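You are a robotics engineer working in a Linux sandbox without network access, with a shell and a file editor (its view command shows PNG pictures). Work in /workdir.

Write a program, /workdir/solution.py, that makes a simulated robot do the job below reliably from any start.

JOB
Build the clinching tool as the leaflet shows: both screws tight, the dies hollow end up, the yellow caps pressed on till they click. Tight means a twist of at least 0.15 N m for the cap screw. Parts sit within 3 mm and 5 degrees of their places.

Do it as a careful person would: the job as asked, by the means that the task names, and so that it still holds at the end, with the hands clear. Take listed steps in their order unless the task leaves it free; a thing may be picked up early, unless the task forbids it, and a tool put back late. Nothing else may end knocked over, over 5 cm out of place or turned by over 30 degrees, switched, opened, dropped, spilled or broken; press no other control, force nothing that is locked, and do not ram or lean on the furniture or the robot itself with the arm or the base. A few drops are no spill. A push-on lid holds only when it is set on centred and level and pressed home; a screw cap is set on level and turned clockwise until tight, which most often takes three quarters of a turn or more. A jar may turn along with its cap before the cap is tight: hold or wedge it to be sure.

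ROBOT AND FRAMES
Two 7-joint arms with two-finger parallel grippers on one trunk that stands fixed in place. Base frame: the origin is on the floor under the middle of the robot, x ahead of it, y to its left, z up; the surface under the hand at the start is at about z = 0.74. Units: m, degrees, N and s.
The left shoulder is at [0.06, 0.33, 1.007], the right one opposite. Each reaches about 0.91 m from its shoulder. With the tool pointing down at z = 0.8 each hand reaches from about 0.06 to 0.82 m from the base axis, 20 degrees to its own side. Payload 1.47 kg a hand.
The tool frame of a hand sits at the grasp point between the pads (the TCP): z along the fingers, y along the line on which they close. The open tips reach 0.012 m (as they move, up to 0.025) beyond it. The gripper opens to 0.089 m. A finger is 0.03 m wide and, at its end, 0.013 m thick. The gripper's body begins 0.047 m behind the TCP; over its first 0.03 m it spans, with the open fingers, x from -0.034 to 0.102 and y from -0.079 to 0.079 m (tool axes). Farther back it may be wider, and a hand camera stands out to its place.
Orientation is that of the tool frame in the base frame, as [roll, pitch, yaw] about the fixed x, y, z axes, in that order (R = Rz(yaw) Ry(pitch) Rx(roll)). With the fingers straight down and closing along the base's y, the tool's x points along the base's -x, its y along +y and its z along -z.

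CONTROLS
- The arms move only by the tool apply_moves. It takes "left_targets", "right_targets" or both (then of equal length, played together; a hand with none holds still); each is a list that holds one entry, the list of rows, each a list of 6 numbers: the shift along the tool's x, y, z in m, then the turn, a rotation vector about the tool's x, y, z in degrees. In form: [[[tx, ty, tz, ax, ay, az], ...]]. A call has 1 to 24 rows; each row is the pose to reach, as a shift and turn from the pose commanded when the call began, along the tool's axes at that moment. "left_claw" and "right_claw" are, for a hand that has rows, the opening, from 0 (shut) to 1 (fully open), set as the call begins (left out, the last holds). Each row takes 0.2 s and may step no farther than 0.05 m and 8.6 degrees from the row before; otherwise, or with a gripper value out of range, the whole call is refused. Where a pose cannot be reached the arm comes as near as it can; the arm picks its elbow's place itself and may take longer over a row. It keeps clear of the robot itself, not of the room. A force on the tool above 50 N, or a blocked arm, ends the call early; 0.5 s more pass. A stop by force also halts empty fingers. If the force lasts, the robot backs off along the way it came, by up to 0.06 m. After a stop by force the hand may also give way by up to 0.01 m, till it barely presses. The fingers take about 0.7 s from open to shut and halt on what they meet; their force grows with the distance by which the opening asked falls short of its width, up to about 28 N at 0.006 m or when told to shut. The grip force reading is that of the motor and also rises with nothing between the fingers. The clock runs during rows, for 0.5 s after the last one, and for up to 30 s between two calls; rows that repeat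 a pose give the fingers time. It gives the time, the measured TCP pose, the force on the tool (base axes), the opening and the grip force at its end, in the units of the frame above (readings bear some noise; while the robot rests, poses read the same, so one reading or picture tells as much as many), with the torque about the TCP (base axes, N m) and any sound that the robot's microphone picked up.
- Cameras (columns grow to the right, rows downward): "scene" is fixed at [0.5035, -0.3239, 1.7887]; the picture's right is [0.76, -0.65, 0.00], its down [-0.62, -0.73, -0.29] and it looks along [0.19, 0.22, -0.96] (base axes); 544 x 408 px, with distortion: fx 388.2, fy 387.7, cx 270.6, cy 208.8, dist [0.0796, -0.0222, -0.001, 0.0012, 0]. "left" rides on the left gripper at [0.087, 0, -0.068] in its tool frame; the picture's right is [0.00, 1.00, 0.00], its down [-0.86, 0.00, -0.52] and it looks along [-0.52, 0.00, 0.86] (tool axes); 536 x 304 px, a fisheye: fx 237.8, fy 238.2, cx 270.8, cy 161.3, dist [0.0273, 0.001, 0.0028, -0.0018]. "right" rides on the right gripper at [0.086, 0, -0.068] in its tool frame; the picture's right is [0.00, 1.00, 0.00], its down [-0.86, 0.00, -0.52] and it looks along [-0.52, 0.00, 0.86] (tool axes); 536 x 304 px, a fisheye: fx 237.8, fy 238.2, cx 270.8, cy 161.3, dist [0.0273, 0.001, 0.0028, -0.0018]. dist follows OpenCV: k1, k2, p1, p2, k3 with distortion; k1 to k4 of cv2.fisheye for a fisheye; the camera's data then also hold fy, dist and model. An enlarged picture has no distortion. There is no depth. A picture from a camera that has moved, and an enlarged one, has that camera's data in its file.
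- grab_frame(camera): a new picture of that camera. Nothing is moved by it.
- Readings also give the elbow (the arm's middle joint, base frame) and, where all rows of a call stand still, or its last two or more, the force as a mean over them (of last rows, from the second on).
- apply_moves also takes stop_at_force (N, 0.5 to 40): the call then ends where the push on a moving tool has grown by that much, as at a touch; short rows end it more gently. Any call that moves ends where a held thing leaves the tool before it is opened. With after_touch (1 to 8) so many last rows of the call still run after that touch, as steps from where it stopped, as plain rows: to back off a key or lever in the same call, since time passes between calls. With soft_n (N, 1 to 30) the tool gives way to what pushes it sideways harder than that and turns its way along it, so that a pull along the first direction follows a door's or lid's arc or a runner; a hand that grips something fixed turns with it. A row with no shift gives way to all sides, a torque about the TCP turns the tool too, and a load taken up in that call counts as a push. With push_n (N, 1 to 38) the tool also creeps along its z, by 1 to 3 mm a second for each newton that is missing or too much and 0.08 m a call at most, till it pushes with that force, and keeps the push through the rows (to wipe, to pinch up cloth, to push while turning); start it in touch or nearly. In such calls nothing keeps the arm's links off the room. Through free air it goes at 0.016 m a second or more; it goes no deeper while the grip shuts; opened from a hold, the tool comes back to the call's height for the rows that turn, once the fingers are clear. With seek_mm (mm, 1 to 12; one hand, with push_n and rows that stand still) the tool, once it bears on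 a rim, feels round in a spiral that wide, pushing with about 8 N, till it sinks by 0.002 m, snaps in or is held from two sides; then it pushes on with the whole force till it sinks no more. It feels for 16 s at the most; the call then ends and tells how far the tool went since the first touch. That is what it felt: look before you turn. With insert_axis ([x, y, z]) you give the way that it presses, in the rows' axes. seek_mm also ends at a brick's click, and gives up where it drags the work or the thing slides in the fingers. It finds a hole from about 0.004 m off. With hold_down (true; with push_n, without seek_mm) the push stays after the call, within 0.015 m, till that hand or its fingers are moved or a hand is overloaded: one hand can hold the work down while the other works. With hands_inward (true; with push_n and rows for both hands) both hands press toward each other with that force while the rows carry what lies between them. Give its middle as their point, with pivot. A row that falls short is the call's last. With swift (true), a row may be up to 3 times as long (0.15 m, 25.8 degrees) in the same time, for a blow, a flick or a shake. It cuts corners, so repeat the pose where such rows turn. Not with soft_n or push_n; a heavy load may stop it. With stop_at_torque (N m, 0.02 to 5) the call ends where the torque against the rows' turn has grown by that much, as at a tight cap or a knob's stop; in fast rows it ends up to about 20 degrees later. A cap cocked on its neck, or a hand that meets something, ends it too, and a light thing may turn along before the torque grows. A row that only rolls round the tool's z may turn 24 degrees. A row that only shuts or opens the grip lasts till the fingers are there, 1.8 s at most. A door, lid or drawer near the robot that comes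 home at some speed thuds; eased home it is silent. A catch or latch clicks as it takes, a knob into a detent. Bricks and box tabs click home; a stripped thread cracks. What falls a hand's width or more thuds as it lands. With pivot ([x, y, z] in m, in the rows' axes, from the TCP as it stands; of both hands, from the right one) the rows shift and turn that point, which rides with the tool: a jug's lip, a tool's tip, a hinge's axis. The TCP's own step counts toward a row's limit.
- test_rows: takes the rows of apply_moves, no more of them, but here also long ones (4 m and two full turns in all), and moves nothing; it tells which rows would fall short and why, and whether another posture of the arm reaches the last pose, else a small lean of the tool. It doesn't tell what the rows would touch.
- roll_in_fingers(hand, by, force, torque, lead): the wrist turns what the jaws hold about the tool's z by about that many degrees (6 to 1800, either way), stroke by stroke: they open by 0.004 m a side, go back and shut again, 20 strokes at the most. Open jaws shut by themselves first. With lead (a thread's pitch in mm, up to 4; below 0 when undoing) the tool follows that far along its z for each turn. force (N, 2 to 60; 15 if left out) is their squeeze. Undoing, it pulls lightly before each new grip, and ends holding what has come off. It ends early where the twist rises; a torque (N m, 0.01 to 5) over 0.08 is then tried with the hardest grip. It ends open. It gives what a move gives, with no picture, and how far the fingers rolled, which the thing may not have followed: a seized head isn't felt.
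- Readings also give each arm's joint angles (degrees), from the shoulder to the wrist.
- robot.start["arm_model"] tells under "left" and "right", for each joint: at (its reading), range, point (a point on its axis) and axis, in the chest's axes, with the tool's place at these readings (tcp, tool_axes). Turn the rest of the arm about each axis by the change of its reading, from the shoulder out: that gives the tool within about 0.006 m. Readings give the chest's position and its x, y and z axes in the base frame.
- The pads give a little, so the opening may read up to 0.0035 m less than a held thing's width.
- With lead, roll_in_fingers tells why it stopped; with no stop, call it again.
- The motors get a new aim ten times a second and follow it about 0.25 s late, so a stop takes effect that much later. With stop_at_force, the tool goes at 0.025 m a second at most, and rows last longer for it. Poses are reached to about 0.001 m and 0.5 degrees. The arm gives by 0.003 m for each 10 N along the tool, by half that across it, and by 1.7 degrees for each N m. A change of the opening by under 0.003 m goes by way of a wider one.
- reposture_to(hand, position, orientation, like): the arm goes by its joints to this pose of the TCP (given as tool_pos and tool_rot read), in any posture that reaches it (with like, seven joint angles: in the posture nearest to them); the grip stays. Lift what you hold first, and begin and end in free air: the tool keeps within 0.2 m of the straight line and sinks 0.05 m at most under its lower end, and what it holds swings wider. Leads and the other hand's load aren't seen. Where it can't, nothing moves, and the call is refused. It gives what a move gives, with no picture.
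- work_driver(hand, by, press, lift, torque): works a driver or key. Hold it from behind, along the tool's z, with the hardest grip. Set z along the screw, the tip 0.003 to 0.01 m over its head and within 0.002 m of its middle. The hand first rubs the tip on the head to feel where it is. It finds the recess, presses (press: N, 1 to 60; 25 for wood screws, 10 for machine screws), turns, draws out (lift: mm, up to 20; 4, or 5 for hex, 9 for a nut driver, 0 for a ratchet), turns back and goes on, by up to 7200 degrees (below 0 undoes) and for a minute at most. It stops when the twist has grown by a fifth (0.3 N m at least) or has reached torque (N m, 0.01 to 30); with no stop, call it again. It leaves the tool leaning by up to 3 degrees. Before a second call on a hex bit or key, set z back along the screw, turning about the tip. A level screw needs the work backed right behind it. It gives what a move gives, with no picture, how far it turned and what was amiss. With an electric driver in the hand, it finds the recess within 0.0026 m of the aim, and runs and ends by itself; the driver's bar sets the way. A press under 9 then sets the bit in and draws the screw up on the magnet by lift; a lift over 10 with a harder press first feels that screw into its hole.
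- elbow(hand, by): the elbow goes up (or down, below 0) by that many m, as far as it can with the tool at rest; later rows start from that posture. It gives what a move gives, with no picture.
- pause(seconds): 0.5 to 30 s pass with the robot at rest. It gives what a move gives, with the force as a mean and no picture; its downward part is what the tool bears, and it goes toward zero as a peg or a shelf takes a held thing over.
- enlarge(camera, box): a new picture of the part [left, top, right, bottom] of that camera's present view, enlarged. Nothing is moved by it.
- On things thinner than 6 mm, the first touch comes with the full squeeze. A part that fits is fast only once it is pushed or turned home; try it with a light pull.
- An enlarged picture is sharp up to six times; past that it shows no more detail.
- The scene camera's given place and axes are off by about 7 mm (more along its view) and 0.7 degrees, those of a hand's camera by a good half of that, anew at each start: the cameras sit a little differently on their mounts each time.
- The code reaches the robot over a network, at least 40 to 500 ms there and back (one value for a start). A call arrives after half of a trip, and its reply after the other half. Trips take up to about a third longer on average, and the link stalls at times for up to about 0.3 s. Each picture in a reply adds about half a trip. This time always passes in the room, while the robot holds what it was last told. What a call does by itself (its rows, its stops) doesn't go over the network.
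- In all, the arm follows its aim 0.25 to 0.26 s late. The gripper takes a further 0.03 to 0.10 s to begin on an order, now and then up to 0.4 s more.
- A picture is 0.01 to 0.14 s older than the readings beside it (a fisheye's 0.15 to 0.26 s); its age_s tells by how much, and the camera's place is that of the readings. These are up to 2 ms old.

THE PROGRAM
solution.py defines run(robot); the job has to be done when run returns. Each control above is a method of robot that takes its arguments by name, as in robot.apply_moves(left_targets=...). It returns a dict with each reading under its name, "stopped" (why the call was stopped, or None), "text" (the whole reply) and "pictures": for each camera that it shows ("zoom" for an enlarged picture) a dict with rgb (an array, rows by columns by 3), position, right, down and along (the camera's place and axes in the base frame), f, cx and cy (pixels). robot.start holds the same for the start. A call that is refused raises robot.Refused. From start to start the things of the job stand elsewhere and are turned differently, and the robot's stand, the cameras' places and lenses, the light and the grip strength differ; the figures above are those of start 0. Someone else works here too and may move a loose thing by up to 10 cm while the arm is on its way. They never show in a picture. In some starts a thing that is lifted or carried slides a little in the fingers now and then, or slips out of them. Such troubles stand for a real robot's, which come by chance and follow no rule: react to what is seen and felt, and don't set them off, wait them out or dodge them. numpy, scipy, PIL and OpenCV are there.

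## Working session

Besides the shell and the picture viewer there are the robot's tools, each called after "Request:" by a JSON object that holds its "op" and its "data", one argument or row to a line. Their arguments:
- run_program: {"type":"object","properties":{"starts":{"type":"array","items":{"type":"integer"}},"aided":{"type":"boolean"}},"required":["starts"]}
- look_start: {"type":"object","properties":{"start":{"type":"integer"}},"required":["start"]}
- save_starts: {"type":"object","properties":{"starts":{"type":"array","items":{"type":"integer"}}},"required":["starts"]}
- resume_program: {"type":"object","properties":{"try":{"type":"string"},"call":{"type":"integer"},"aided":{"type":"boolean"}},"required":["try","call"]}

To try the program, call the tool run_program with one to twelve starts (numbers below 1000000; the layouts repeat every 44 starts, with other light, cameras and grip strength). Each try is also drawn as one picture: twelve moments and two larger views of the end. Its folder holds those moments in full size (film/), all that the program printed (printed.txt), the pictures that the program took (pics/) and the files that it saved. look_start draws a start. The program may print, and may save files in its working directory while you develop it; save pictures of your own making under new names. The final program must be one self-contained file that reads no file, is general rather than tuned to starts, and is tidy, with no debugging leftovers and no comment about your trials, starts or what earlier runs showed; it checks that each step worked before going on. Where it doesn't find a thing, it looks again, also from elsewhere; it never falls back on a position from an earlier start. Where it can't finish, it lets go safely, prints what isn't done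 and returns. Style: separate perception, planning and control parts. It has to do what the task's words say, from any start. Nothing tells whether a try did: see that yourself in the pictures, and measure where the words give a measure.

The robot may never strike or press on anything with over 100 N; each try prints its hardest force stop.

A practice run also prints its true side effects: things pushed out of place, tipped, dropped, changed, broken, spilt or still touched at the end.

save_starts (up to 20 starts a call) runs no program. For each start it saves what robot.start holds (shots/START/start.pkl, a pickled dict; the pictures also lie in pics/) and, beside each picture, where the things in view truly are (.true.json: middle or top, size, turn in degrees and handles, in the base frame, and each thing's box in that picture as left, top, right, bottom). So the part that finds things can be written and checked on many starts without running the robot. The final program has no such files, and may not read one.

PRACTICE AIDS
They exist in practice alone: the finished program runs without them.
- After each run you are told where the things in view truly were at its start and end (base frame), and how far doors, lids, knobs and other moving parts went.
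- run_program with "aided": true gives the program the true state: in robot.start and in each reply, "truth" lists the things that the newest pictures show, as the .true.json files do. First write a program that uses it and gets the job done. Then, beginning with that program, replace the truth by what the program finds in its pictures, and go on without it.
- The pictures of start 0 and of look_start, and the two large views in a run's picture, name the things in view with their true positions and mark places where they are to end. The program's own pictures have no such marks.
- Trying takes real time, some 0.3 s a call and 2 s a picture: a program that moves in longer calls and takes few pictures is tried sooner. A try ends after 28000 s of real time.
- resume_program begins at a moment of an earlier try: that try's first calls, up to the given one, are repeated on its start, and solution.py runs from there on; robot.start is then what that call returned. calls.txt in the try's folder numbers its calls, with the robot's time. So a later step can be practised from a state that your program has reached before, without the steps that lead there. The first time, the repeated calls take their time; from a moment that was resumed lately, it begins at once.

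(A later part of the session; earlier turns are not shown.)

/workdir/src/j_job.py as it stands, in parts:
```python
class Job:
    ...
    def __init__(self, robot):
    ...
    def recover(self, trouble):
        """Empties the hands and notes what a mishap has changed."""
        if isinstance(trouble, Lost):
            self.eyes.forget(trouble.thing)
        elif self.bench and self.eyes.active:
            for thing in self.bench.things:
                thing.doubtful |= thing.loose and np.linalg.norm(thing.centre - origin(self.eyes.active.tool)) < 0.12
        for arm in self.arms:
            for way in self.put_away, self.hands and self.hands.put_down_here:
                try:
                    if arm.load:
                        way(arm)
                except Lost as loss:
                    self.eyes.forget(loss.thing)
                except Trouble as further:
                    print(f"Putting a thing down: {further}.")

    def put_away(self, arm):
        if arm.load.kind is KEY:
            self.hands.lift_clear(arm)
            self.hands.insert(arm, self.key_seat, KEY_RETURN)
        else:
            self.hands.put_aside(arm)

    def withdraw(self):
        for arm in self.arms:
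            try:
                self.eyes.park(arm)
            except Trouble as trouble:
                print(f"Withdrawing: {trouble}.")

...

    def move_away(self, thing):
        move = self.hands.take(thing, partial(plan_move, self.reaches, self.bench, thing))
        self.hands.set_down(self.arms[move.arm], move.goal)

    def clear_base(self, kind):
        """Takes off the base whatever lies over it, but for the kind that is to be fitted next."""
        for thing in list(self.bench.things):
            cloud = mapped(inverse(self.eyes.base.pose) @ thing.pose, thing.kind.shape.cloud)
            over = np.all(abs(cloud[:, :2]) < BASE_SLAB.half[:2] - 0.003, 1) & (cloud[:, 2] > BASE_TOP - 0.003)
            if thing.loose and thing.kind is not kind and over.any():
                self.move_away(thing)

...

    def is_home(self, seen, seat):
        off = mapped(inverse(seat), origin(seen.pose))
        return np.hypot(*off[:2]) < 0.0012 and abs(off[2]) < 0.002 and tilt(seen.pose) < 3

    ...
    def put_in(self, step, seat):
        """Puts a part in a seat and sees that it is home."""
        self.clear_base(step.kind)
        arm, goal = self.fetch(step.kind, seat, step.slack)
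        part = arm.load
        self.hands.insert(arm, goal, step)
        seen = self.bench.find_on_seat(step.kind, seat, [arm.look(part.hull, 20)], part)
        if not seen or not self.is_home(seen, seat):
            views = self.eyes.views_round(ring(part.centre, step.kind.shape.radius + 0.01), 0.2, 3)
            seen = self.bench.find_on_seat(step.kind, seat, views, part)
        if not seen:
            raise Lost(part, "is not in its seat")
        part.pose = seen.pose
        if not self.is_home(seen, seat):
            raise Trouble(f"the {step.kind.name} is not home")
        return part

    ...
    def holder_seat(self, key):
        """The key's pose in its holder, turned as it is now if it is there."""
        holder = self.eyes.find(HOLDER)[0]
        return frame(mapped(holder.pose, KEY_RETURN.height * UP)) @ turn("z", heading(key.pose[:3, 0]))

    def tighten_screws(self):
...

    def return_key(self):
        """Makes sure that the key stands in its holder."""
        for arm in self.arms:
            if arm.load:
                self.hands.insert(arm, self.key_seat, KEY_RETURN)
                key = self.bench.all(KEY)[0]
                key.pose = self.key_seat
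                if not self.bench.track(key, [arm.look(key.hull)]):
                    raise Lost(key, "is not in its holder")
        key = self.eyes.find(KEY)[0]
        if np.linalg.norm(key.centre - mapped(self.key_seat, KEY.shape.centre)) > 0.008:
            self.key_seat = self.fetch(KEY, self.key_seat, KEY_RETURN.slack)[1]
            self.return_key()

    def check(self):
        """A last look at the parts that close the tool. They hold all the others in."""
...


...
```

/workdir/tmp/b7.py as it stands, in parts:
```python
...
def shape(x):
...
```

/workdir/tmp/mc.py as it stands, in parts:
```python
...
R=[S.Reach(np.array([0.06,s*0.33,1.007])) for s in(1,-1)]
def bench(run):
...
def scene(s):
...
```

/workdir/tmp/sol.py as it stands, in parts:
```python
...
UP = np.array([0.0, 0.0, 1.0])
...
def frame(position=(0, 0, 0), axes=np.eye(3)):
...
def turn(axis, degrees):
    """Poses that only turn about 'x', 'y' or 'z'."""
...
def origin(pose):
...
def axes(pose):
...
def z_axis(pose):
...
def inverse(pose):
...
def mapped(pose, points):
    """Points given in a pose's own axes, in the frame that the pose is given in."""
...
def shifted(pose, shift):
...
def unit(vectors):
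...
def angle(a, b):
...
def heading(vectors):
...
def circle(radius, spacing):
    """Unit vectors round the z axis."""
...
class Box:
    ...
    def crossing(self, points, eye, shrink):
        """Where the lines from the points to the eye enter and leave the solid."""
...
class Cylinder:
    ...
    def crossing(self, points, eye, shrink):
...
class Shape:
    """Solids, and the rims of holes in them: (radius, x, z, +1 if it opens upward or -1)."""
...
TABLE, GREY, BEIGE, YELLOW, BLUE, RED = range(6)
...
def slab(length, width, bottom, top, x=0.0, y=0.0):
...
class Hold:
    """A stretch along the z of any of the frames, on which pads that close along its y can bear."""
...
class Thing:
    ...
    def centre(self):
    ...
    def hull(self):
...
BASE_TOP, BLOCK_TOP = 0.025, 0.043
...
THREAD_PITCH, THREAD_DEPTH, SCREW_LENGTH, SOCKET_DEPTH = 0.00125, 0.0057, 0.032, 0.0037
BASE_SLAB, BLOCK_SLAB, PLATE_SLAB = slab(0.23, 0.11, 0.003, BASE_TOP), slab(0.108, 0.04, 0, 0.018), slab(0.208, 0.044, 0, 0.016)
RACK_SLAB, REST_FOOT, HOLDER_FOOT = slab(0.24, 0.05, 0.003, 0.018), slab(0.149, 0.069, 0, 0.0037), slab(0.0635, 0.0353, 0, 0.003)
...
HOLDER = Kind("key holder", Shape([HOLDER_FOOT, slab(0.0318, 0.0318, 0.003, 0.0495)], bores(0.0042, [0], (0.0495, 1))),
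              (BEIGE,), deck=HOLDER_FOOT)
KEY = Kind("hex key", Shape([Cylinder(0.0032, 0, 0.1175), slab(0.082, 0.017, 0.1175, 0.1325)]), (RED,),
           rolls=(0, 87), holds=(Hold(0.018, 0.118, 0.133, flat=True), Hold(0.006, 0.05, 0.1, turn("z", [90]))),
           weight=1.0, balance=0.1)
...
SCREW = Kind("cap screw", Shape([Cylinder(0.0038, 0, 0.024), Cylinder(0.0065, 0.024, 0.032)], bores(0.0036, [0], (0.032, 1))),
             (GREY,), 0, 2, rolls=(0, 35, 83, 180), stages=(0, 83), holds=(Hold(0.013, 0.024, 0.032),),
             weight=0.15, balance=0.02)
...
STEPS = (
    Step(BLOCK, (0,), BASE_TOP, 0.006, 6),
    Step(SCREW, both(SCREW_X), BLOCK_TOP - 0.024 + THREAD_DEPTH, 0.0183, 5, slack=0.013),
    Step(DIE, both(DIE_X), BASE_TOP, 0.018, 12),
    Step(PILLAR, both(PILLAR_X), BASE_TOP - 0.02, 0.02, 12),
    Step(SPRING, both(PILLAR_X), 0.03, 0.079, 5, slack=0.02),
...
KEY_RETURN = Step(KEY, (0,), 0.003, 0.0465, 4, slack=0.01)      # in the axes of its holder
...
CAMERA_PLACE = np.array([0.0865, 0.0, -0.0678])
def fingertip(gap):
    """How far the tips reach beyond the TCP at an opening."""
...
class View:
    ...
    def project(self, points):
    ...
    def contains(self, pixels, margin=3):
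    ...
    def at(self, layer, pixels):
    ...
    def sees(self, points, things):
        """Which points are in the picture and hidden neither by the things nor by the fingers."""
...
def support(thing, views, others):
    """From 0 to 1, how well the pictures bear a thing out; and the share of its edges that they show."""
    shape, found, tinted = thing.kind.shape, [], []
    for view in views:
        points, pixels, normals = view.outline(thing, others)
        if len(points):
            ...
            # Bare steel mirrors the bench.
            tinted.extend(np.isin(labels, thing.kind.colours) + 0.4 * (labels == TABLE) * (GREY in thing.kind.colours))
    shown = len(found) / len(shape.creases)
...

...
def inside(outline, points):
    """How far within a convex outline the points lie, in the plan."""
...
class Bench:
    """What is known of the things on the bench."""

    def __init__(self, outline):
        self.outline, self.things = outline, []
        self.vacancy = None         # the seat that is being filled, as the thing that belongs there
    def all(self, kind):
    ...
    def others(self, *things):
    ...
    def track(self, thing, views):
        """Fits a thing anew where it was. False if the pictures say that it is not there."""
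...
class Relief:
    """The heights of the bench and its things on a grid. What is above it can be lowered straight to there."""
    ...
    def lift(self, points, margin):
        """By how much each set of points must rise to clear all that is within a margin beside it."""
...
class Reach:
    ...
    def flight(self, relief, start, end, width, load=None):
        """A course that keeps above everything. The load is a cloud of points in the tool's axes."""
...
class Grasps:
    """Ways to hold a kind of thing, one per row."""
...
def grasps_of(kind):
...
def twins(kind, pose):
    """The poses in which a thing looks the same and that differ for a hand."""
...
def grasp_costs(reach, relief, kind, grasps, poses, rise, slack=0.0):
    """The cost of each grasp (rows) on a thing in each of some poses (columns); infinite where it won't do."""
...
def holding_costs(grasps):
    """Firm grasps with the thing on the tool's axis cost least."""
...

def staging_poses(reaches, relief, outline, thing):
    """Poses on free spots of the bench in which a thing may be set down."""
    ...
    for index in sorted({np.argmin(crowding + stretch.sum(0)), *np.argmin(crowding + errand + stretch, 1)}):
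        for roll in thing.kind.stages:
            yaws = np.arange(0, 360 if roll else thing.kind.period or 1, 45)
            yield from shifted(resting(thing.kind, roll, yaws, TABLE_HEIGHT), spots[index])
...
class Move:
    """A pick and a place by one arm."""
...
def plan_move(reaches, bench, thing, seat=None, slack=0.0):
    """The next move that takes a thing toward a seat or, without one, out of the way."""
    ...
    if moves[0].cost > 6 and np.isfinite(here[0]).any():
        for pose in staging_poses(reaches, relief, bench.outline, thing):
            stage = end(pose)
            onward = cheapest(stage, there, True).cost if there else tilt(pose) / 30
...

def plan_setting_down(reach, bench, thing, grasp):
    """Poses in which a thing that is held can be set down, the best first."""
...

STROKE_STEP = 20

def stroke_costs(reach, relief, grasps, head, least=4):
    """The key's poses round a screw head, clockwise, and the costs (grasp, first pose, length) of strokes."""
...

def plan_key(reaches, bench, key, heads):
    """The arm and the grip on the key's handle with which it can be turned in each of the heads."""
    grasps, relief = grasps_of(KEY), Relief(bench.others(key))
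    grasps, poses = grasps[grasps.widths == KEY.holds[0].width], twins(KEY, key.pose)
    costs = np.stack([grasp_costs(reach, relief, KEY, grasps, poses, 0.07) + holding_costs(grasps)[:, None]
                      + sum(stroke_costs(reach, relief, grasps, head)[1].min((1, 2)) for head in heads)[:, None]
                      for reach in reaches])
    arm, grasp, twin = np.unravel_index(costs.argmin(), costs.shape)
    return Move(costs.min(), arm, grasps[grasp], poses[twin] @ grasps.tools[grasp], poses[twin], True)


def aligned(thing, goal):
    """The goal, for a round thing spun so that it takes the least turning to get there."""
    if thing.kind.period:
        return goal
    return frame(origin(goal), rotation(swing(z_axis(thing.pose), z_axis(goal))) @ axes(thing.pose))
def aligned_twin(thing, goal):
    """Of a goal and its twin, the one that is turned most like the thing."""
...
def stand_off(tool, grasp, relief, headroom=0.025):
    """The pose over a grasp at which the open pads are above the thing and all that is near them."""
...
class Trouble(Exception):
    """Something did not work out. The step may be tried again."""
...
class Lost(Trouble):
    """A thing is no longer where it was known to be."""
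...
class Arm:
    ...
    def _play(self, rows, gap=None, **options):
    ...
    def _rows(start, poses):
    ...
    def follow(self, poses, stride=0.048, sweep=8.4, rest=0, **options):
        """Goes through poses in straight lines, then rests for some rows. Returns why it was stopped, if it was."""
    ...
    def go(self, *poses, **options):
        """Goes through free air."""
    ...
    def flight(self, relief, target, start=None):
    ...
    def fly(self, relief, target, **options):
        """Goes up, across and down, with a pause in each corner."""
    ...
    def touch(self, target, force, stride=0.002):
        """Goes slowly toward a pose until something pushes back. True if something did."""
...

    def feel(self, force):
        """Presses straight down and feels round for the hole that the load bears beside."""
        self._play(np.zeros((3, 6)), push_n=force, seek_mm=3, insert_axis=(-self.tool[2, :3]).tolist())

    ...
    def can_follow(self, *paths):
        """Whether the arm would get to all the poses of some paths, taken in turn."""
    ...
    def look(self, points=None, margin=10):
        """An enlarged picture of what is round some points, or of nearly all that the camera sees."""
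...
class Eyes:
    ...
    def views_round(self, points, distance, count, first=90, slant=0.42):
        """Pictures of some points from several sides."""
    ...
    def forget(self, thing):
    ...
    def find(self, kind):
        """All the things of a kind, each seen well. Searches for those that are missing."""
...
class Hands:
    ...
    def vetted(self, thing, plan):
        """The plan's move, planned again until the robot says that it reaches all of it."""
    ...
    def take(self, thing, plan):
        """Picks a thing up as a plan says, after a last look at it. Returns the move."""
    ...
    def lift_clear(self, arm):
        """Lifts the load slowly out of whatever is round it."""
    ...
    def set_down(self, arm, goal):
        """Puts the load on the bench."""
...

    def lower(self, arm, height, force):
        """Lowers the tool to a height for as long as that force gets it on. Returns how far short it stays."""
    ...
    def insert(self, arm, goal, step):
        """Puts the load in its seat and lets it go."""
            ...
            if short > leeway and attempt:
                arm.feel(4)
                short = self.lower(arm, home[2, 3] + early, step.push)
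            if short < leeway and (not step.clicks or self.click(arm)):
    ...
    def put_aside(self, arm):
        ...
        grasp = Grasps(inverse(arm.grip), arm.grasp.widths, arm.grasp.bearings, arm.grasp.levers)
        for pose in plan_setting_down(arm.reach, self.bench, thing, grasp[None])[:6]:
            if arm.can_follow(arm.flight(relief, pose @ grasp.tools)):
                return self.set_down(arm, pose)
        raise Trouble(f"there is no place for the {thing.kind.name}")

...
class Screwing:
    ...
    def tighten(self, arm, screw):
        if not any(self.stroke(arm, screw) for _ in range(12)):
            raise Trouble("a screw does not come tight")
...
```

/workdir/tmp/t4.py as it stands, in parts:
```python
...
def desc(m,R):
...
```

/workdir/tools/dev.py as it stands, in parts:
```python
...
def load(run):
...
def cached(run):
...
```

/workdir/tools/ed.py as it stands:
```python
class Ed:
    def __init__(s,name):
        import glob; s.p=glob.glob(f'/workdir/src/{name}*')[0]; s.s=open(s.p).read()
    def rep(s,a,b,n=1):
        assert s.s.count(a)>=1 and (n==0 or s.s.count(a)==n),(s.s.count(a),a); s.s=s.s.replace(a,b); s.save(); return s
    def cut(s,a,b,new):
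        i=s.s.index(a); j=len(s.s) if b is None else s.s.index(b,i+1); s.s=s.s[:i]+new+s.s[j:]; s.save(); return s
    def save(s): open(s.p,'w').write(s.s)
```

View /workdir/tmp/a.png

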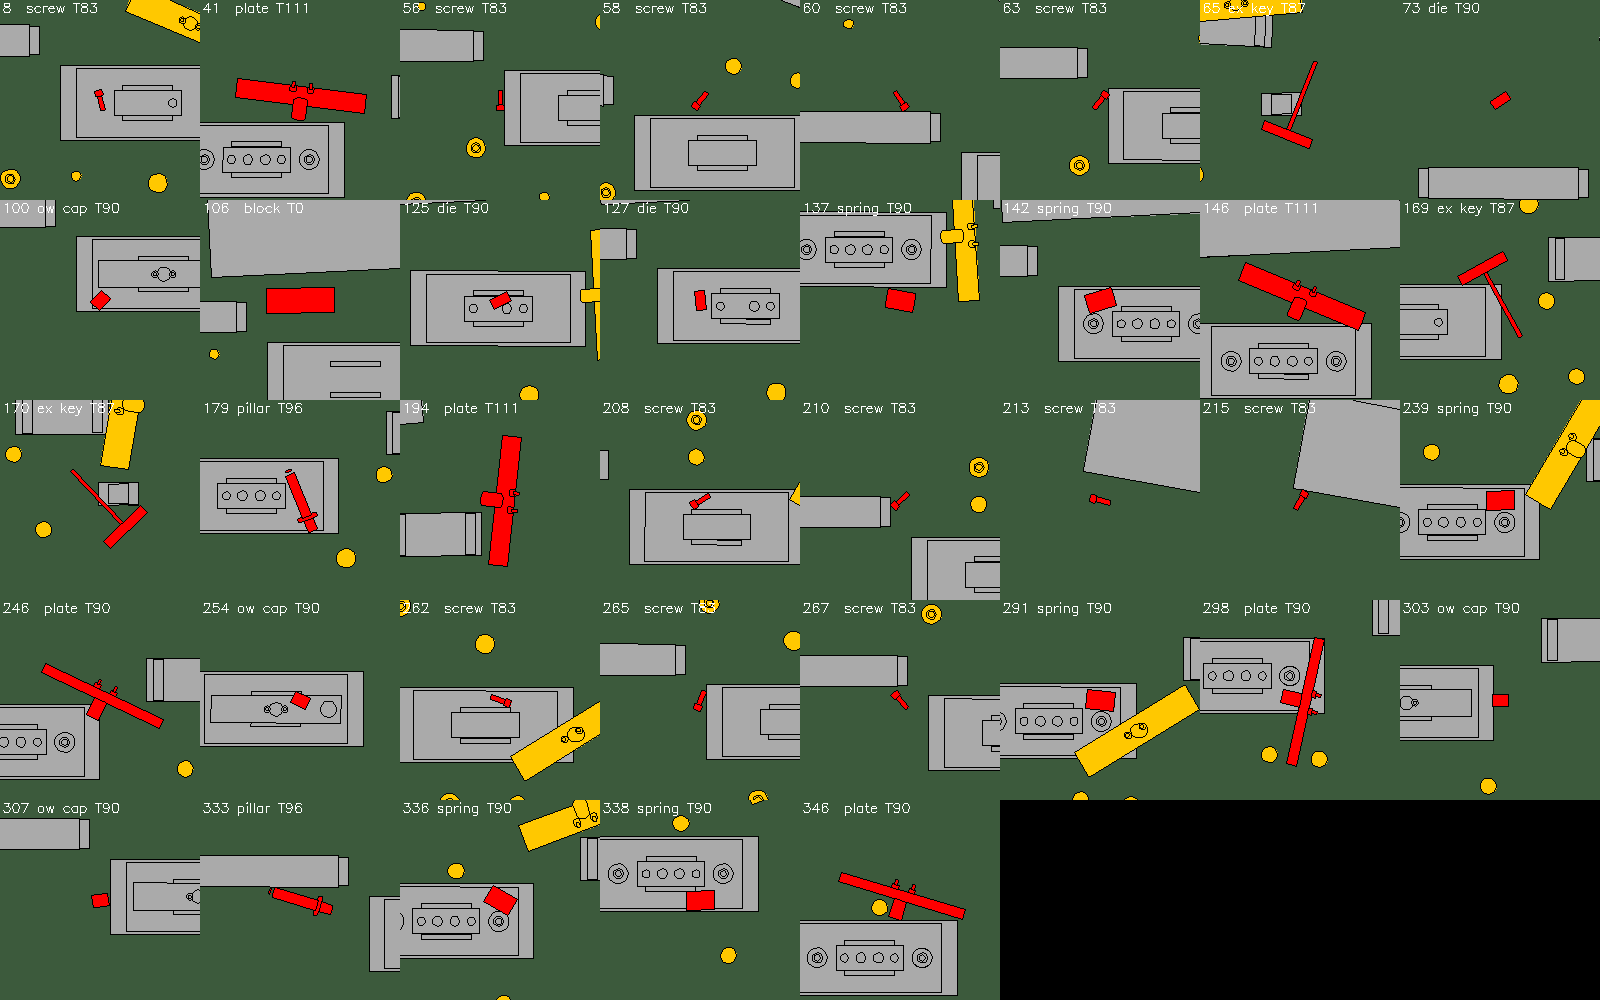

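```bash
cd /workdir; cp -r src tmp/src_021; cat > tmp/e.py <<'E'
import sys; sys.path.insert(0,'/workdir/tools')
from ed import Ed
Ed('a_').rep("import re\n","")
b=Ed('b_')
b.rep('''@dataclass(eq=False)
class Kind:''','''def by_the_ends(radius, length):
    return Hold(length, -radius, radius, frame(length / 2 * UP) @ turn("x", [90, -90]), flat=True)


@dataclass(eq=False)
class Kind:''')
b.rep('''           rolls=(0, 87), holds=(Hold(0.018, 0.118, 0.133, flat=True), Hold(0.006, 0.05, 0.1, turn("z", [90]))),
           weight=1.0, balance=0.1)''','''           rolls=(0, 87, 180), stages=(87,), weight=1.0, balance=0.1,
           holds=(Hold(0.018, 0.118, 0.133, frame(np.outer([-0.008, 0, 0.008], [1, 0, 0])), flat=True),
                  Hold(0.006, 0.02, 0.11, turn("z", [90]))))''')
b.rep('''             (GREY,), 0, 2, rolls=(0, 35, 83, 180), stages=(0, 83), holds=(Hold(0.013, 0.024, 0.032),),
             weight=0.15, balance=0.02)''','''             (GREY,), 0, 2, rolls=(0, 35, 83, 180), stages=(0, 83), weight=0.15, balance=0.02,
             holds=(Hold(0.013, 0.024, 0.032), Hold(0.0076, 0, 0.022),
                    Hold(0.033, -0.004, 0.004, frame((0.002, 0, 0.016)) @ turn("y", -7) @ turn("x", [90, -90]))))''')
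b.rep('''stages=(0, 90), holds=(Hold(0.016, 0, 0.03),),
           weight=0.5, balance=0.015)''','''stages=(0, 90), weight=0.5, balance=0.015,
           holds=(Hold(0.016, 0, 0.03), by_the_ends(0.008, 0.03)))''')
b.rep('''stages=(0, 96), holds=(Hold(0.016, 0.026, 0.096),),
              weight=2.0, balance=0.045)''','''stages=(0, 96), weight=2.0, balance=0.045,
              holds=(Hold(0.016, 0.026, 0.096), Hold(0.016, 0, 0.019)))''')
b.rep('''stages=(0, 90), holds=(Hold(0.031, 0, 0.044),),
              weight=0.5, balance=0.022)''','''stages=(0, 90), weight=0.5, balance=0.022,
              holds=(Hold(0.031, 0, 0.044), by_the_ends(0.0155, 0.044)))''')
b.rep('''stages=(0, 90), holds=(Hold(0.026, 0, 0.0195),),
           weight=0.1, balance=0.011)''','''stages=(0, 90), weight=0.1, balance=0.011,
           holds=(Hold(0.026, 0, 0.0195), by_the_ends(0.013, 0.0195)))''')
b.rep('''Hold(0.022, 0.016, 0.046, turn("z", np.arange(0, 180, 30)))))''','''Hold(0.022, 0.016, 0.046, turn("z", np.arange(0, 180, 30))),
           Hold(0.016, -0.022, 0.022, frame((0.04, 0, 0.008)) @ turn("x", [90, -90]), flat=True)))''')
b.rep('''(0.0495, 1))),
              (BEIGE,), deck=HOLDER_FOOT)''','''(0.0495, 1))), (BEIGE,))''')
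b.rep('''RACK_SLAB, REST_FOOT, HOLDER_FOOT = slab(0.24, 0.05, 0.003, 0.018), slab(0.149, 0.069, 0, 0.0037), slab(0.0635, 0.0353, 0, 0.003)''','''RACK_SLAB, REST_FOOT = slab(0.24, 0.05, 0.003, 0.018), slab(0.149, 0.069, 0, 0.0037)''')
b.rep('Shape([HOLDER_FOOT, ','Shape([slab(0.0635, 0.0353, 0, 0.003), ')
f=Ed('f_')
f.rep('''        try:
            reply = self.robot.test_rows(**{self.side + "_targets": [self._rows(self.tool, poses).tolist()]})''','''        rows = self._rows(self.tool, poses)
        for before, after in zip(rows[:, 3:], rows[1:, 3:]):
            if np.linalg.norm(after - before) > 180:        # the turn has passed half a circle
                after -= 360 * unit(after)
        try:
            reply = self.robot.test_rows(**{self.side + "_targets": [rows.tolist()]})''')
E
python3 tmp/e.py; time OMP_NUM_THREADS=1 python3 tmp/mc2.py bad
```

```text
{'cap screw': [12, 1, 1], 'punch plate': [6, 0, 0], 'hex key': [3, 1, 1], 'die': [3, 0, 0], 'yellow cap': [4, 0, 0], 'die block': [1, 1, 1], 'spring': [6, 0, 0], 'pillar': [2, 0, 0]} [106, 169, 215]
real	0m10.301s
user	0m8.427s
sys	0m1.858s
```

View /workdir/tmp/a.png

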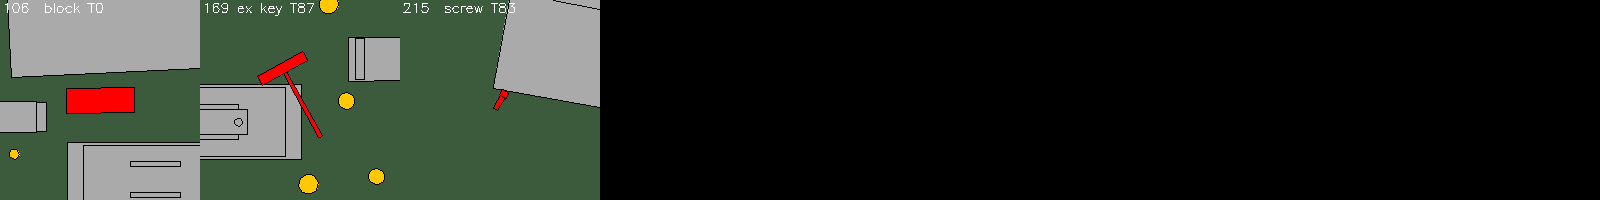

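```bash
cd /workdir; cat > tmp/k4.py <<'E'
exec(open('/workdir/tmp/mc.py').read().split("if __name__")[0])
for run in ['021_start0','021_start2','021_start14','021_start9','021_start12','021_start1','016_start13','020_start6','020_start7','020_start10','020_start15']:
    V,_,_=cached(run); b=bench(run); out=[]
    for t in b.all(S.DIE):
        sh=[]
        for v in V[2:]:
            if not v.contains(v.project(t.centre),10) or (v.truth and not any(np.linalg.norm(t.centre-x['centre'])<0.004 for x in v.truth)): continue
            if v.call>400: continue
            skin=S.mapped(t.pose,t.kind.shape.skin[:,0]); skin=skin[S.angle(t.kind.shape.skin[:,1]@S.axes(t.pose).T,S.origin(v.pose)-skin)<70]
            l=v.at(v.labels,v.project(skin[v.sees(skin,b.things)]))
            if len(l)>20: sh.append((np.mean(l==S.YELLOW),np.mean(l==S.BEIGE)))
        if sh: sh=np.array(sh); out.append('n%d Y min %.2f mean %.2f B %.2f'%(len(sh),sh[:,0].min(),*sh.mean(0)))
    print(run,out)
E
OMP_NUM_THREADS=1 python3 tmp/k4.py; grep -v "fit_in\|stroke" runs/021_start9/trace.txt | awk '/plan_move die /{p=1} p' | head -24 | cut -c1-140
```

```text
021_start0 ['n4 Y min 0.42 mean 0.69 B 0.02', 'n11 Y min 0.17 mean 0.71 B 0.08']
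021_start2 ['n2 Y min 0.74 mean 0.75 B 0.00', 'n7 Y min 0.73 mean 0.78 B 0.01']
021_start14 ['n2 Y min 0.73 mean 0.74 B 0.00', 'n4 Y min 0.32 mean 0.74 B 0.01']
021_start9 ['n7 Y min 0.28 mean 0.60 B 0.02']
021_start12 ['n4 Y min 0.68 mean 0.77 B 0.00', 'n3 Y min 0.25 mean 0.60 B 0.01']
021_start1 ['n1 Y min 0.64 mean 0.64 B 0.02', 'n2 Y min 0.81 mean 0.84 B 0.00']
016_start13 ['n1 Y min 0.78 mean 0.78 B 0.00', 'n12 Y min 0.33 mean 0.65 B 0.14']
020_start6 ['n5 Y min 0.79 mean 0.84 B 0.00', 'n3 Y min 0.76 mean 0.81 B 0.00']
020_start7 ['n1 Y min 0.78 mean 0.78 B 0.00', 'n11 Y min 0.27 mean 0.76 B 0.04']
020_start10 ['n2 Y min 0.72 mean 0.73 B 0.00', 'n5 Y min 0.72 mean 0.76 B 0.00']
020_start15 ['n9 Y min 0.27 mean 0.74 B 0.04', 'n1 Y min 0.76 mean 0.76 B 0.00']
 106   223 plan_move die block L c4.2 seat w40 b6 lean10/10 spin19/-57 
 112   238 track die block True q0.87 d(-0.0 0.7 -0.0)mm (0.0 -0.0 0.1)deg 
 123   258 lower short 3.3 calls 3 F[-0.5  1.3 -4.2]  
 131   272 lower short 1.5 calls 3 F[ 0.8  0.3 -5.1]  
 135   277 find_on_seat die block q0.93 d(-0.2 0.5 0.0)mm (0.1 -0.0 -0.2)deg 
 135   277 plan_move cap screw L c3.9 seat w13 b6 lean4/10 spin29/14 
 140   286 track cap screw False q0.00 d(0.0 0.0 0.0)mm (0.0 0.0 0.0)deg 
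 140   286 TROUBLE the cap screw is not where it was
 140   286 recover done 
 155   311 find_on_seat cap screw none 
 155   311 discover cap screw [0.5292 0.2399 0.7457] T83 q0.49 [26.2s]
 157   340 can_follow NO 
 166   356 find_on_seat cap screw none 
 166   356 discover cap screw [0.53   0.2401 0.7457] T83 q0.55 [9.7s]
 166   356 plan_move cap screw L c17.0 stage[0.47 0.52] T83 w13 b6 lean7/7 spin-23/-25 [3.6s]
 171   377 track cap screw True q0.43 d(1.0 -0.1 -0.1)mm (0.0 0.0 1.1)deg 
 188   407 track cap screw True q0.47 d(-0.0 -0.1 0.0)mm (0.0 -0.0 -0.8)deg 
 188   407 plan_move cap screw L c2.1 seat w13 b7 lean0/0 spin2/12 
 192   415 track cap screw True q0.75 d(0.6 0.1 0.0)mm (-0.0 0.0 -0.0)deg 
 205   440 lower short -0.6 calls 3 F[-1.57  1.34  4.11]  
 209   445 find_on_seat cap screw q0.76 d(-0.2 -0.4 -1.4)mm (0.2 -0.1 0.0)deg 
 209   445 plan_move cap screw L c11.3 seat w13 b3 lean53/30 spin-63/56 [5.2s]
 214   458 track cap screw True q0.58 d(-0.2 0.1 -0.0)mm (0.0 0.0 0.4)deg 
 225   482 lower short -2.9 calls 3 F[ 0.77 -2.01 -0.1 ]  
```

```bash
cd /workdir; cat > tmp/e.py <<'E'
import sys; sys.path.insert(0,'/workdir/tools')
from ed import Ed
c=Ed('c_')
c.rep('''    shape, found, tinted = thing.kind.shape, [], []
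''','''    shape, found, tinted = thing.kind.shape, [], []
    colours = thing.kind.colours[:1 if thing.kind.holds else None]
''')
c.rep('''np.isin(labels, thing.kind.colours) + 0.4 * (labels == TABLE) * (GREY in thing.kind.colours))''','''np.isin(labels, colours) + 0.4 * (labels == TABLE) * (GREY in colours))''')
d=Ed('d_')
d.rep('''    def __init__(self, outline):
        self.outline, self.things = outline, []''','''    def __init__(self, outline, things=()):
        self.outline, self.things = outline, list(things)''')
e=Ed('e_')
e.rep('''def staging_poses(reaches, relief, outline, thing):''','''def staging_poses(reaches, relief, outline, thing, rolls):''')
e.rep('''        for roll in thing.kind.stages:
''','''        for roll in rolls:
''')
e.rep('''staging_poses(reaches, relief, bench.outline, thing):
            stage''','''staging_poses(reaches, relief, bench.outline, thing, kind.stages):
            stage''')
e.cut('def plan_setting_down','STROKE_STEP = 20','''def plan_setting_down(reach, bench, thing, grasp, rolls):
    """Poses in which a thing that is held can be set down, the best first."""
    relief = Relief(bench.others(thing))
    poses = [twin for pose in staging_poses([reach], relief, bench.outline, thing, rolls) for twin in twins(thing.kind, pose)]
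    costs = grasp_costs(reach, relief, thing.kind, grasp, np.reshape(poses, (-1, 4, 4)), 0.06)[0]
    return [poses[i] for i in np.argsort(costs) if np.isfinite(costs[i])]


def presses_on(thing):
    """Ways to set the shut fingertips on a thing's top, as grasps of no width."""
    cloud = mapped(thing.pose, thing.kind.shape.cloud)
    off_balance = np.linalg.norm((cloud - mapped(thing.pose, thing.kind.balance * UP))[:, :2], axis=1)
    top = cloud[np.argmax(cloud[:, 2] - 0.1 * off_balance)]
    spins, leans = (a.ravel() for a in np.meshgrid(np.arange(0, 360, 15), [-40, -25, -10, 0, 10, 25, 40]))
    edges = np.outer(np.sign(leans), [-0.013, 0, 0]) + fingertip(0) * UP
    tools = frame(top) @ turn("z", spins) @ turn("x", 180) @ turn("y", leans) @ frame(-edges)
    return Grasps(inverse(thing.pose) @ tools, np.zeros(len(tools)), np.ones(len(tools)), np.zeros((len(tools), 3)))


def plan_drag(reaches, bench, thing):
    """A stroke of the fingertips on a thing's top that draws it to where it is easier to grip."""
    kind, relief, presses = thing.kind, Relief(bench.others(thing)), presses_on(thing)
    cloud, moves = mapped(thing.pose, kind.shape.cloud), [Move(np.inf)]
    for shift in np.concatenate([length * circle(length, 1) for length in (0.02, 0.04, 0.07)]):
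        poses = shifted(thing.pose, np.outer(np.linspace(0, 1, 5), shift))
        rubs = relief.lift(mapped(poses, kind.shape.cloud), 0)
        if rubs.max() > max(rubs[0], 0) + 0.002 or inside(bench.outline, cloud + shift).min() < 0.04:
            continue
        costs = np.stack([grasp_costs(reach, relief, kind, presses, poses, 0.04).max(1) for reach in reaches])
        if np.isfinite(costs.min()):
            arm, best = np.unravel_index(costs.argmin(), costs.shape)
            gripping = min(grasp_costs(reach, relief, kind, grasps_of(kind), twins(kind, poses[-1]), 0.06).min()
                           for reach in reaches)
            crowding = np.mean([relief.lift((cloud + shift)[:, None], margin) > 0.003 for margin in (0.012, 0.026)])
            moves.append(Move(costs.min() + min(gripping, 30) + 10 * crowding, arm, presses[best],
                              thing.pose @ presses.tools[best], poses[-1]))
    return min(moves, key=lambda move: move.cost)


''')
e.cut('def plan_key','def aligned(','''def plan_key(reaches, bench, key, heads):
    """The arm and the grip on the key's handle with which it can be turned in each of the heads.
    The hand's camera should see the tip past the handle."""
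    grasps, relief, poses = grasps_of(KEY), Relief(bench.others(key)), twins(KEY, key.pose)
    grasps = grasps[(grasps.widths == KEY.holds[0].width) & (angle(z_axis(grasps.tools), -UP) < 25)]
    crossings = [KEY.shape.solids[1].crossing(mapped(grasps.tools, CAMERA_PLACE), height * UP, 0) for height in (0.01, 0.02, 0.03)]
    hidden = [4, 2, 0.5] @ np.array([leave > enter for enter, leave in crossings])
    costs = np.stack([grasp_costs(reach, relief, KEY, grasps, poses, 0.07) + (holding_costs(grasps) + hidden)[:, None]
                      + sum(stroke_costs(reach, relief, grasps, head)[1].min((1, 2)) for head in heads)[:, None]
                      for reach in reaches])
    arm, grasp, twin = np.unravel_index(costs.argmin(), costs.shape)
    return Move(costs.min(), arm, grasps[grasp], poses[twin] @ grasps.tools[grasp], poses[twin], True)


''')
h=Ed('h_')
h.rep('''    def lower(self, arm, height, force):''','''    def drag(self, thing, plan):
        """Presses the shut fingertips on a thing and draws it along as a plan says."""
        move = self.vetted(thing, plan)
        arm, relief = self.arms[move.arm], self.relief()
        arm.fly(relief, stand_off(move.pick, move.grasp, relief, 0.01), gap=0)
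        if arm.touch(shifted(move.pick, -0.006 * UP), 3, 0.003):
            end = shifted(arm.tool, origin(move.goal) - origin(thing.pose))
            arm.follow([end], stride=0.003, rest=2, push_n=5 + thing.kind.weight)
            thing.pose = move.goal
        thing.doubtful = True
        arm.go(shifted(arm.tool, 0.05 * UP), stride=0.01)

    def lower(self, arm, height, force):''')
h.rep('''                arm.feel(4)
''','''                arm.feel(4, 3 * attempt)
''')
h.rep('''        for pose in plan_setting_down(arm.reach, self.bench, thing, grasp[None])[:6]:
            if arm.can_follow(arm.flight(relief, pose @ grasp.tools)):
                return self.set_down(arm, pose)
''','''        for rolls in thing.kind.stages, (0,):
            for pose in plan_setting_down(arm.reach, self.bench, thing, grasp[None], rolls)[:6]:
                if arm.can_follow(arm.flight(relief, pose @ grasp.tools)):
                    return self.set_down(arm, pose)
''')
f=Ed('f_')
f.rep('''    def feel(self, force):
        """Presses straight down and feels round for the hole that the load bears beside."""
        self._play(np.zeros((3, 6)), push_n=force, seek_mm=3,''','''    def feel(self, force, millimetres):
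        """Presses straight down and feels round for the hole that the load bears beside."""
        self._play(np.zeros((3, 6)), push_n=force, seek_mm=millimetres,''')
Ed('i_').rep("for _ in range(12)):","for _ in range(24)):")
j=Ed('j_')
j.rep('''            for way in self.put_away, self.hands and self.hands.put_down_here:
                try:
                    if arm.load:
                        way(arm)
''','''            ways = [self.hands.put_aside, self.hands.put_down_here] if arm.load else []
            if arm.load and arm.load.kind is KEY:
                ways.insert(0, self.holster)
            for way in ways:
                try:
                    if arm.load:
                        way(arm)
''')
j.cut('    def put_away','    def withdraw','')
j.cut('    def move_away','    def clear_base','''    def take(self, thing, seat=None, slack=0.0):
        """Picks a thing up for its next move. If no hand can, makes room for one and returns nothing."""
        try:
            return self.hands.take(thing, partial(plan_move, self.reaches, self.bench, thing, seat, slack))
        except Blocked:
            for reach in self.reaches:
                reach.refused.clear()
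        obstacle = thing if seat is None else find_obstacle(self.reaches, self.bench, thing, seat, slack)
        if obstacle is not thing:
            return self.move_away(obstacle)
        try:
            return self.hands.drag(thing, partial(plan_drag, self.reaches, self.bench, thing))
        except Blocked:
            thing.doubtful = True
            raise

    def move_away(self, thing):
        if move := self.take(thing):
            self.hands.set_down(self.arms[move.arm], move.goal)

''')
j.cut('    def clear_base','    def is_home','''    def in_the_way(self, kind):
        """The loose things that lie over the base, but for the kind that is to be fitted next."""
        for thing in self.bench.things:
            cloud = mapped(inverse(self.eyes.base.pose) @ thing.pose, thing.kind.shape.cloud)
            over = np.all(abs(cloud[:, :2]) < BASE_SLAB.half[:2] - 0.003, 1) & (cloud[:, 2] > BASE_TOP - 0.003)
            if thing.loose and thing.kind is not kind and over.any():
                yield thing

    def fetch(self, kind, seat, slack):
        """Takes up a part in a grip in which it can be put in a seat, if need be by way of other grips."""
        for _ in range(8):
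            parts = [thing for thing in self.eyes.find(kind) if thing.loose]
            if stray := next(self.in_the_way(kind), None):
                self.move_away(stray)
            elif move := self.take(min(parts, key=lambda part: np.linalg.norm(part.centre - origin(seat))), seat, slack):
                if move.seated:
                    return self.arms[move.arm], move.goal
                self.hands.set_down(self.arms[move.arm], move.goal)
        raise Trouble(f"no good grip on the {kind.name} was found")

''')
j.rep('''        self.clear_base(step.kind)
''','')
j.rep('''        holder = self.eyes.find(HOLDER)[0]
''','''        holder = self.eyes.find(HOLDER)[0]
        self.bench.track(holder, self.eyes.views_round(holder.hull, 0.22, 3))
''')
j.cut('    def return_key','    def check','''    def holster(self, arm):
        key = arm.load
        self.hands.lift_clear(arm)
        self.hands.insert(arm, aligned_twin(key, self.key_seat), KEY_RETURN)
''')
E
sed -n '/def holder_seat/,/def check/p' src/j_job.py >/dev/null; echo
```

```text
(no output)
```

```bash
cd /workdir; python3 - <<'E'
s=open('tmp/e.py').read()
i=s.index("j.rep('''            for way in self.put_away"); k=s.index("j.cut('    def put_away'")
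s=s[:i]+'''j.cut("        for arm in self.arms:\\n            for way in self.put_away","    def put_away",\'\'\'        for arm in self.arms:
            if arm.load:
                self.empty(arm)

    def empty(self, arm):
        ways = [self.holster] if arm.load.kind is KEY else []
        for way in self.hands.lift_clear, *ways, self.hands.put_aside, self.hands.put_down_here:
            try:
                if arm.load:
                    way(arm)
            except Lost as loss:
                self.eyes.forget(loss.thing)
            except Trouble as trouble:
                print(f"Putting a thing down: {trouble}.")

\'\'\')
'''+s[k:]
i=s.index("j.rep('''        holder = self.eyes.find(HOLDER)[0]")
s=s[:i]+'''j.cut("    def holder_seat","    def check",\'\'\'    def tighten_screws(self):
        self.return_key()       # only from there can it be taken by its handle
        key, screws = self.eyes.find(KEY)[0], [screw for screw in self.bench.all(SCREW) if screw not in self.tight]
        heads = [mapped(screw.pose, SCREW_LENGTH * UP) for screw in screws]
        move = self.hands.take(key, partial(plan_key, self.reaches, self.bench, key, heads))
        self.key_seat = aligned_twin(key, self.key_seat)
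        for screw in screws:
            self.screwing.tighten(self.arms[move.arm], screw)
            self.tight.append(screw)

    def holster(self, arm):
        key = arm.load
        self.hands.insert(arm, self.key_seat, KEY_RETURN)
        key.pose = self.key_seat
        if not self.bench.track(key, [arm.look(key.hull)]):
            raise Lost(key, "is not in its holder")

    def return_key(self):
        """Makes sure that the key stands in its holder."""
        for arm in self.arms:
            if arm.load:
                self.holster(arm)
        if np.linalg.norm(self.eyes.find(KEY)[0].centre - mapped(self.key_seat, KEY.shape.centre)) > 0.008:
            arm, self.key_seat = self.fetch(KEY, self.key_seat, KEY_RETURN.slack)
            self.holster(arm)

\'\'\')
j.rep(\'\'\'                self.eyes.find(kind)
\'\'\',\'\'\'                self.eyes.find(kind)
        holder, key = self.eyes.find(HOLDER)[0], self.bench.all(KEY)[0]
        self.bench.track(holder, self.eyes.views_round(holder.hull, 0.22, 3))
        self.key_seat = frame(mapped(holder.pose, KEY_RETURN.height * UP)) @ turn("z", heading(key.pose[:3, 0]))
\'\'\')
h.rep(\'\'\'        thing, relief = arm.load, self.relief(arm.load)
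        self.lift_clear(arm)
        grasp\'\'\',\'\'\'        thing, relief = arm.load, self.relief(arm.load)
        grasp\'\'\')
e.rep("def plan_setting_down(",\'\'\'def find_obstacle(reaches, bench, thing, seat, slack):
    """A loose thing that keeps another from being taken to its seat; the other itself if there is none."""
    def distance(other):
        gaps = np.linalg.norm(other.hull[:, None, :2] - np.r_[thing.hull, [origin(seat)]][:, :2], axis=-1)
        return gaps.min()

    near = sorted((other for other in bench.others(thing) if other.loose and other.kind is not KEY), key=distance)
    for count, other in enumerate(near[:4], 1):
        if distance(other) > 0.12:
            break
        if np.isfinite(plan_move(reaches, Bench(bench.outline, bench.others(*near[:count])), thing, seat, slack).cost):
            return other
    return thing


def plan_setting_down(\'\'\')
d.rep(\'\'\'    seeds = pads @ np.array(slips) @ inverse(pads) @ thing.pose
\'\'\',\'\'\'    seeds = list(pads @ np.array(slips) @ inverse(pads) @ thing.pose)
    if thing.kind.period:
        seeds += list(thing.pose @ turn("z", [5, -5, 12, -12, 21, -21, 30, -30]))
\'\'\')
'''
open('tmp/e.py','w').write(s)
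E
python3 tmp/e.py && sed -n 1,140p src/j_job.py
```

```text
class Job:
    """The leaflet's steps in their order, each checked before the next."""

    def __init__(self, robot):
        readings = dict(robot.start)
        self.arms = [Arm(robot, side, readings) for side in ("left", "right")]
        self.reaches = [arm.reach for arm in self.arms]
        self.eyes = Eyes(self.arms)
        self.bench = self.hands = self.screwing = None
        self.key_seat, self.tight = None, []
        self.tasks = [("look over the bench", self.take_stock), ("find all the parts", self.find_parts)]
        for step in STEPS:
            self.tasks += [(f"fit {step.kind.name} {n + 1} of {len(step.xs)}", partial(self.fit, step, x))
                           for n, x in enumerate(step.xs)]
            if step.kind is SCREW:
                self.tasks += [("run the screws down", self.run_screws_down), ("tighten the screws", self.tighten_screws),
                               ("put the key back", self.return_key)]
        self.tasks.append(("check the finished tool", self.check))

    def do(self):
        while self.tasks:
            name, task = self.tasks[0]
            for tries_left in range(11, -1, -1):
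                try:
                    task()
                    break
                except Trouble as trouble:
                    print(f"Trying to {name}: {trouble}.")
                    self.recover(trouble)
                    if not tries_left:
                        raise
            self.tasks.pop(0)
            for reach in self.reaches:
                reach.refused.clear()

    def recover(self, trouble):
        """Empties the hands and notes what a mishap has changed."""
        if isinstance(trouble, Lost):
            self.eyes.forget(trouble.thing)
        elif self.bench and self.eyes.active:
            for thing in self.bench.things:
                thing.doubtful |= thing.loose and np.linalg.norm(thing.centre - origin(self.eyes.active.tool)) < 0.12
        for arm in self.arms:
            if arm.load:
                self.empty(arm)

    def empty(self, arm):
        ways = [self.holster] if arm.load.kind is KEY else []
        for way in self.hands.lift_clear, *ways, self.hands.put_aside, self.hands.put_down_here:
            try:
                if arm.load:
                    way(arm)
            except Lost as loss:
                self.eyes.forget(loss.thing)
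            except Trouble as trouble:
                print(f"Putting a thing down: {trouble}.")

    def withdraw(self):
        for arm in self.arms:
            try:
                self.eyes.park(arm)
            except Trouble as trouble:
                print(f"Withdrawing: {trouble}.")

    def take_stock(self):
        self.eyes.take_stock()
        self.bench, self.hands = self.eyes.bench, Hands(self.eyes)
        self.screwing = Screwing(self.hands)

    def find_parts(self):
        for kind in KINDS:
            if kind.holds:
                self.eyes.find(kind)
        holder, key = self.eyes.find(HOLDER)[0], self.bench.all(KEY)[0]
        self.bench.track(holder, self.eyes.views_round(holder.hull, 0.22, 3))
        self.key_seat = frame(mapped(holder.pose, KEY_RETURN.height * UP)) @ turn("z", heading(key.pose[:3, 0]))

    def seat(self, step, x):
        """Screws and dies go by the block as it was seen to lie, all else by the base."""
        base = self.eyes.base.pose
        if step.kind in (SCREW, DIE):
            base = frame(np.r_[self.bench.all(BLOCK)[0].pose[:2, 3], base[2, 3]], axes(base))
        return base @ frame((x, 0, step.height))

    def take(self, thing, seat=None, slack=0.0):
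        """Picks a thing up for its next move. If no hand can, makes room for one and returns nothing."""
        try:
            return self.hands.take(thing, partial(plan_move, self.reaches, self.bench, thing, seat, slack))
        except Blocked:
            for reach in self.reaches:
                reach.refused.clear()
        obstacle = thing if seat is None else find_obstacle(self.reaches, self.bench, thing, seat, slack)
        if obstacle is not thing:
            return self.move_away(obstacle)
        try:
            return self.hands.drag(thing, partial(plan_drag, self.reaches, self.bench, thing))
        except Blocked:
            thing.doubtful = True
            raise

    def move_away(self, thing):
        if move := self.take(thing):
            self.hands.set_down(self.arms[move.arm], move.goal)

    def in_the_way(self, kind):
        """The loose things that lie over the base, but for the kind that is to be fitted next."""
        for thing in self.bench.things:
            cloud = mapped(inverse(self.eyes.base.pose) @ thing.pose, thing.kind.shape.cloud)
            over = np.all(abs(cloud[:, :2]) < BASE_SLAB.half[:2] - 0.003, 1) & (cloud[:, 2] > BASE_TOP - 0.003)
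            if thing.loose and thing.kind is not kind and over.any():
                yield thing

    def fetch(self, kind, seat, slack):
        """Takes up a part in a grip in which it can be put in a seat, if need be by way of other grips."""
        for _ in range(8):
            parts = [thing for thing in self.eyes.find(kind) if thing.loose]
            if stray := next(self.in_the_way(kind), None):
                self.move_away(stray)
            elif move := self.take(min(parts, key=lambda part: np.linalg.norm(part.centre - origin(seat))), seat, slack):
                if move.seated:
                    return self.arms[move.arm], move.goal
                self.hands.set_down(self.arms[move.arm], move.goal)
        raise Trouble(f"no good grip on the {kind.name} was found")

    def is_home(self, seen, seat):
        off = mapped(inverse(seat), origin(seen.pose))
        return np.hypot(*off[:2]) < 0.0012 and abs(off[2]) < 0.002 and tilt(seen.pose) < 3

    def fit(self, step, x):
        kind, seat = step.kind, self.seat(step, x)
        self.bench.vacancy = Thing(kind, seat)
        fallen_in = [thing for thing in self.eyes.find(kind) if thing.loose and self.is_home(thing, seat)]
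        part = fallen_in[0] if fallen_in else self.put_in(step, seat)
        part.pose, part.fitted = frame(np.r_[part.pose[:2, 3], seat[2, 3]], axes(seat)), True
        self.bench.vacancy = None

    def put_in(self, step, seat):
        """Puts a part in a seat and sees that it is home."""
        arm, goal = self.fetch(step.kind, seat, step.slack)
        part = arm.load
```

```bash
cd /workdir; cat > tmp/k5.py <<'E'
exec(open('/workdir/tmp/mc.py').read().split("if __name__")[0])
exec(open('/workdir/tmp/t4.py').read().split("for run in")[0].split("import os")[1])
for run in ['021_start0','021_start2','021_start14','021_start9','021_start12','021_start1','016_start13','020_start6']:
    b=bench(run); base=b.all(S.BASE)[0]
    for st in S.STEPS[:2]:
        for x,t in zip(st.xs,b.all(st.kind)): t.pose=base.pose@S.frame((x,0,st.height)); t.fitted=True
    key=b.all(S.KEY)[0]; t0=time.time(); heads=[S.mapped(t.pose,0.032*S.UP) for t in b.all(S.SCREW)]
    m=S.plan_key(R,b,key,heads)
    eye=S.mapped(m.grasp.tools,S.CAMERA_PLACE)[None]
    vis=max([0]+[h for h in np.arange(0,0.1,0.002) if np.less(*S.KEY.shape.solids[1].crossing(eye,h*S.UP,0)[::-1])])
    st=[np.unravel_index(S.stroke_costs(R[m.arm],S.Relief(b.others(key)),m.grasp[None],h)[1].argmin(),(1,18,13))[2]*20 for h in heads]
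    print(run,desc(m,R),'%.1fs'%(time.time()-t0),'visible',vis,'pad centre',S.mapped(m.grasp.tools,[0,0,0.018]).round(4),st,base.centre.round(2))
A=pickle.load(open('tmp/mc.pkl','rb')); ims=[]
for i in (106,169,215,146,179,333):
    b,t=scene(A[i]); t0=time.time(); m=S.plan_drag(R,b,t); print(i,t.kind.name,desc(m,R),'%.1fs'%(time.time()-t0),None if m.goal is None else (S.origin(m.goal)-S.origin(t.pose)).round(3))
E
OMP_NUM_THREADS=1 python3 tmp/k5.py
```

```text
021_start0 R c2.6 seat w18 b30 lean3/3 spin105/105 2.3s visible 0.03 pad centre [ 0.0193 -0.      0.1193] [np.int64(100), np.int64(80)] [ 0.72 -0.15  0.76]
021_start2 R c2.2 seat w18 b30 lean8/8 spin-92/-92 3.3s visible 0.02 pad centre [ 0.0134 -0.      0.1183] [np.int64(100), np.int64(80)] [0.62 0.05 0.76]
021_start14 R c-1.7 seat w18 b30 lean2/2 spin-81/-81 4.4s visible 0.036000000000000004 pad centre [ 0.     -0.      0.1211] [np.int64(240), np.int64(240)] [0.47 0.   0.76]
021_start9 R c-1.7 seat w18 b30 lean1/1 spin-81/-81 4.4s visible 0.036000000000000004 pad centre [ 0.     -0.      0.1211] [np.int64(240), np.int64(240)] [ 0.47 -0.    0.76]
021_start12 R c-1.6 seat w18 b30 lean1/1 spin83/83 4.5s visible 0.04 pad centre [ 0.     -0.      0.1174] [np.int64(240), np.int64(240)] [0.42 0.1  0.76]
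021_start1 R c-1.7 seat w18 b30 lean2/2 spin84/84 4.3s visible 0.04 pad centre [ 0.     -0.      0.1174] [np.int64(240), np.int64(220)] [0.47 0.1  0.76]
016_start13 R c-1.6 seat w18 b30 lean2/2 spin-88/-88 4.7s visible 0.036000000000000004 pad centre [ 0.     -0.      0.1211] [np.int64(240), np.int64(220)] [0.42 0.05 0.76]
020_start6 R c-1.7 seat w18 b30 lean2/2 spin75/75 4.1s visible 0.04 pad centre [ 0.     -0.      0.1174] [np.int64(220), np.int64(240)] [0.42 0.15 0.76]
106 die block L c1.6 stage[0.58 0.08] T0 w0 b1000 lean0/0 spin-111/-110 4.1s [-0.019 -0.004  0.   ]
169 hex key R c0.0 stage[ 0.51 -0.16] T87 w0 b1000 lean0/0 spin-9/-8 1.4s [0.068 0.016 0.   ]
215 cap screw INF 0.7s None
146 punch plate R c1.4 stage[ 0.59 -0.05] T111 w0 b1000 lean0/0 spin-0/2 4.0s [ 0.009 -0.018  0.   ]
179 pillar L c0.0 stage[ 0.47 -0.14] T96 w0 b1000 lean0/0 spin3/2 5.1s [ 0.055 -0.044  0.   ]
333 pillar L c0.1 stage[0.4  0.21] T96 w0 b1000 lean0/0 spin-7/1 3.5s [-0.055 -0.044  0.   ]
```

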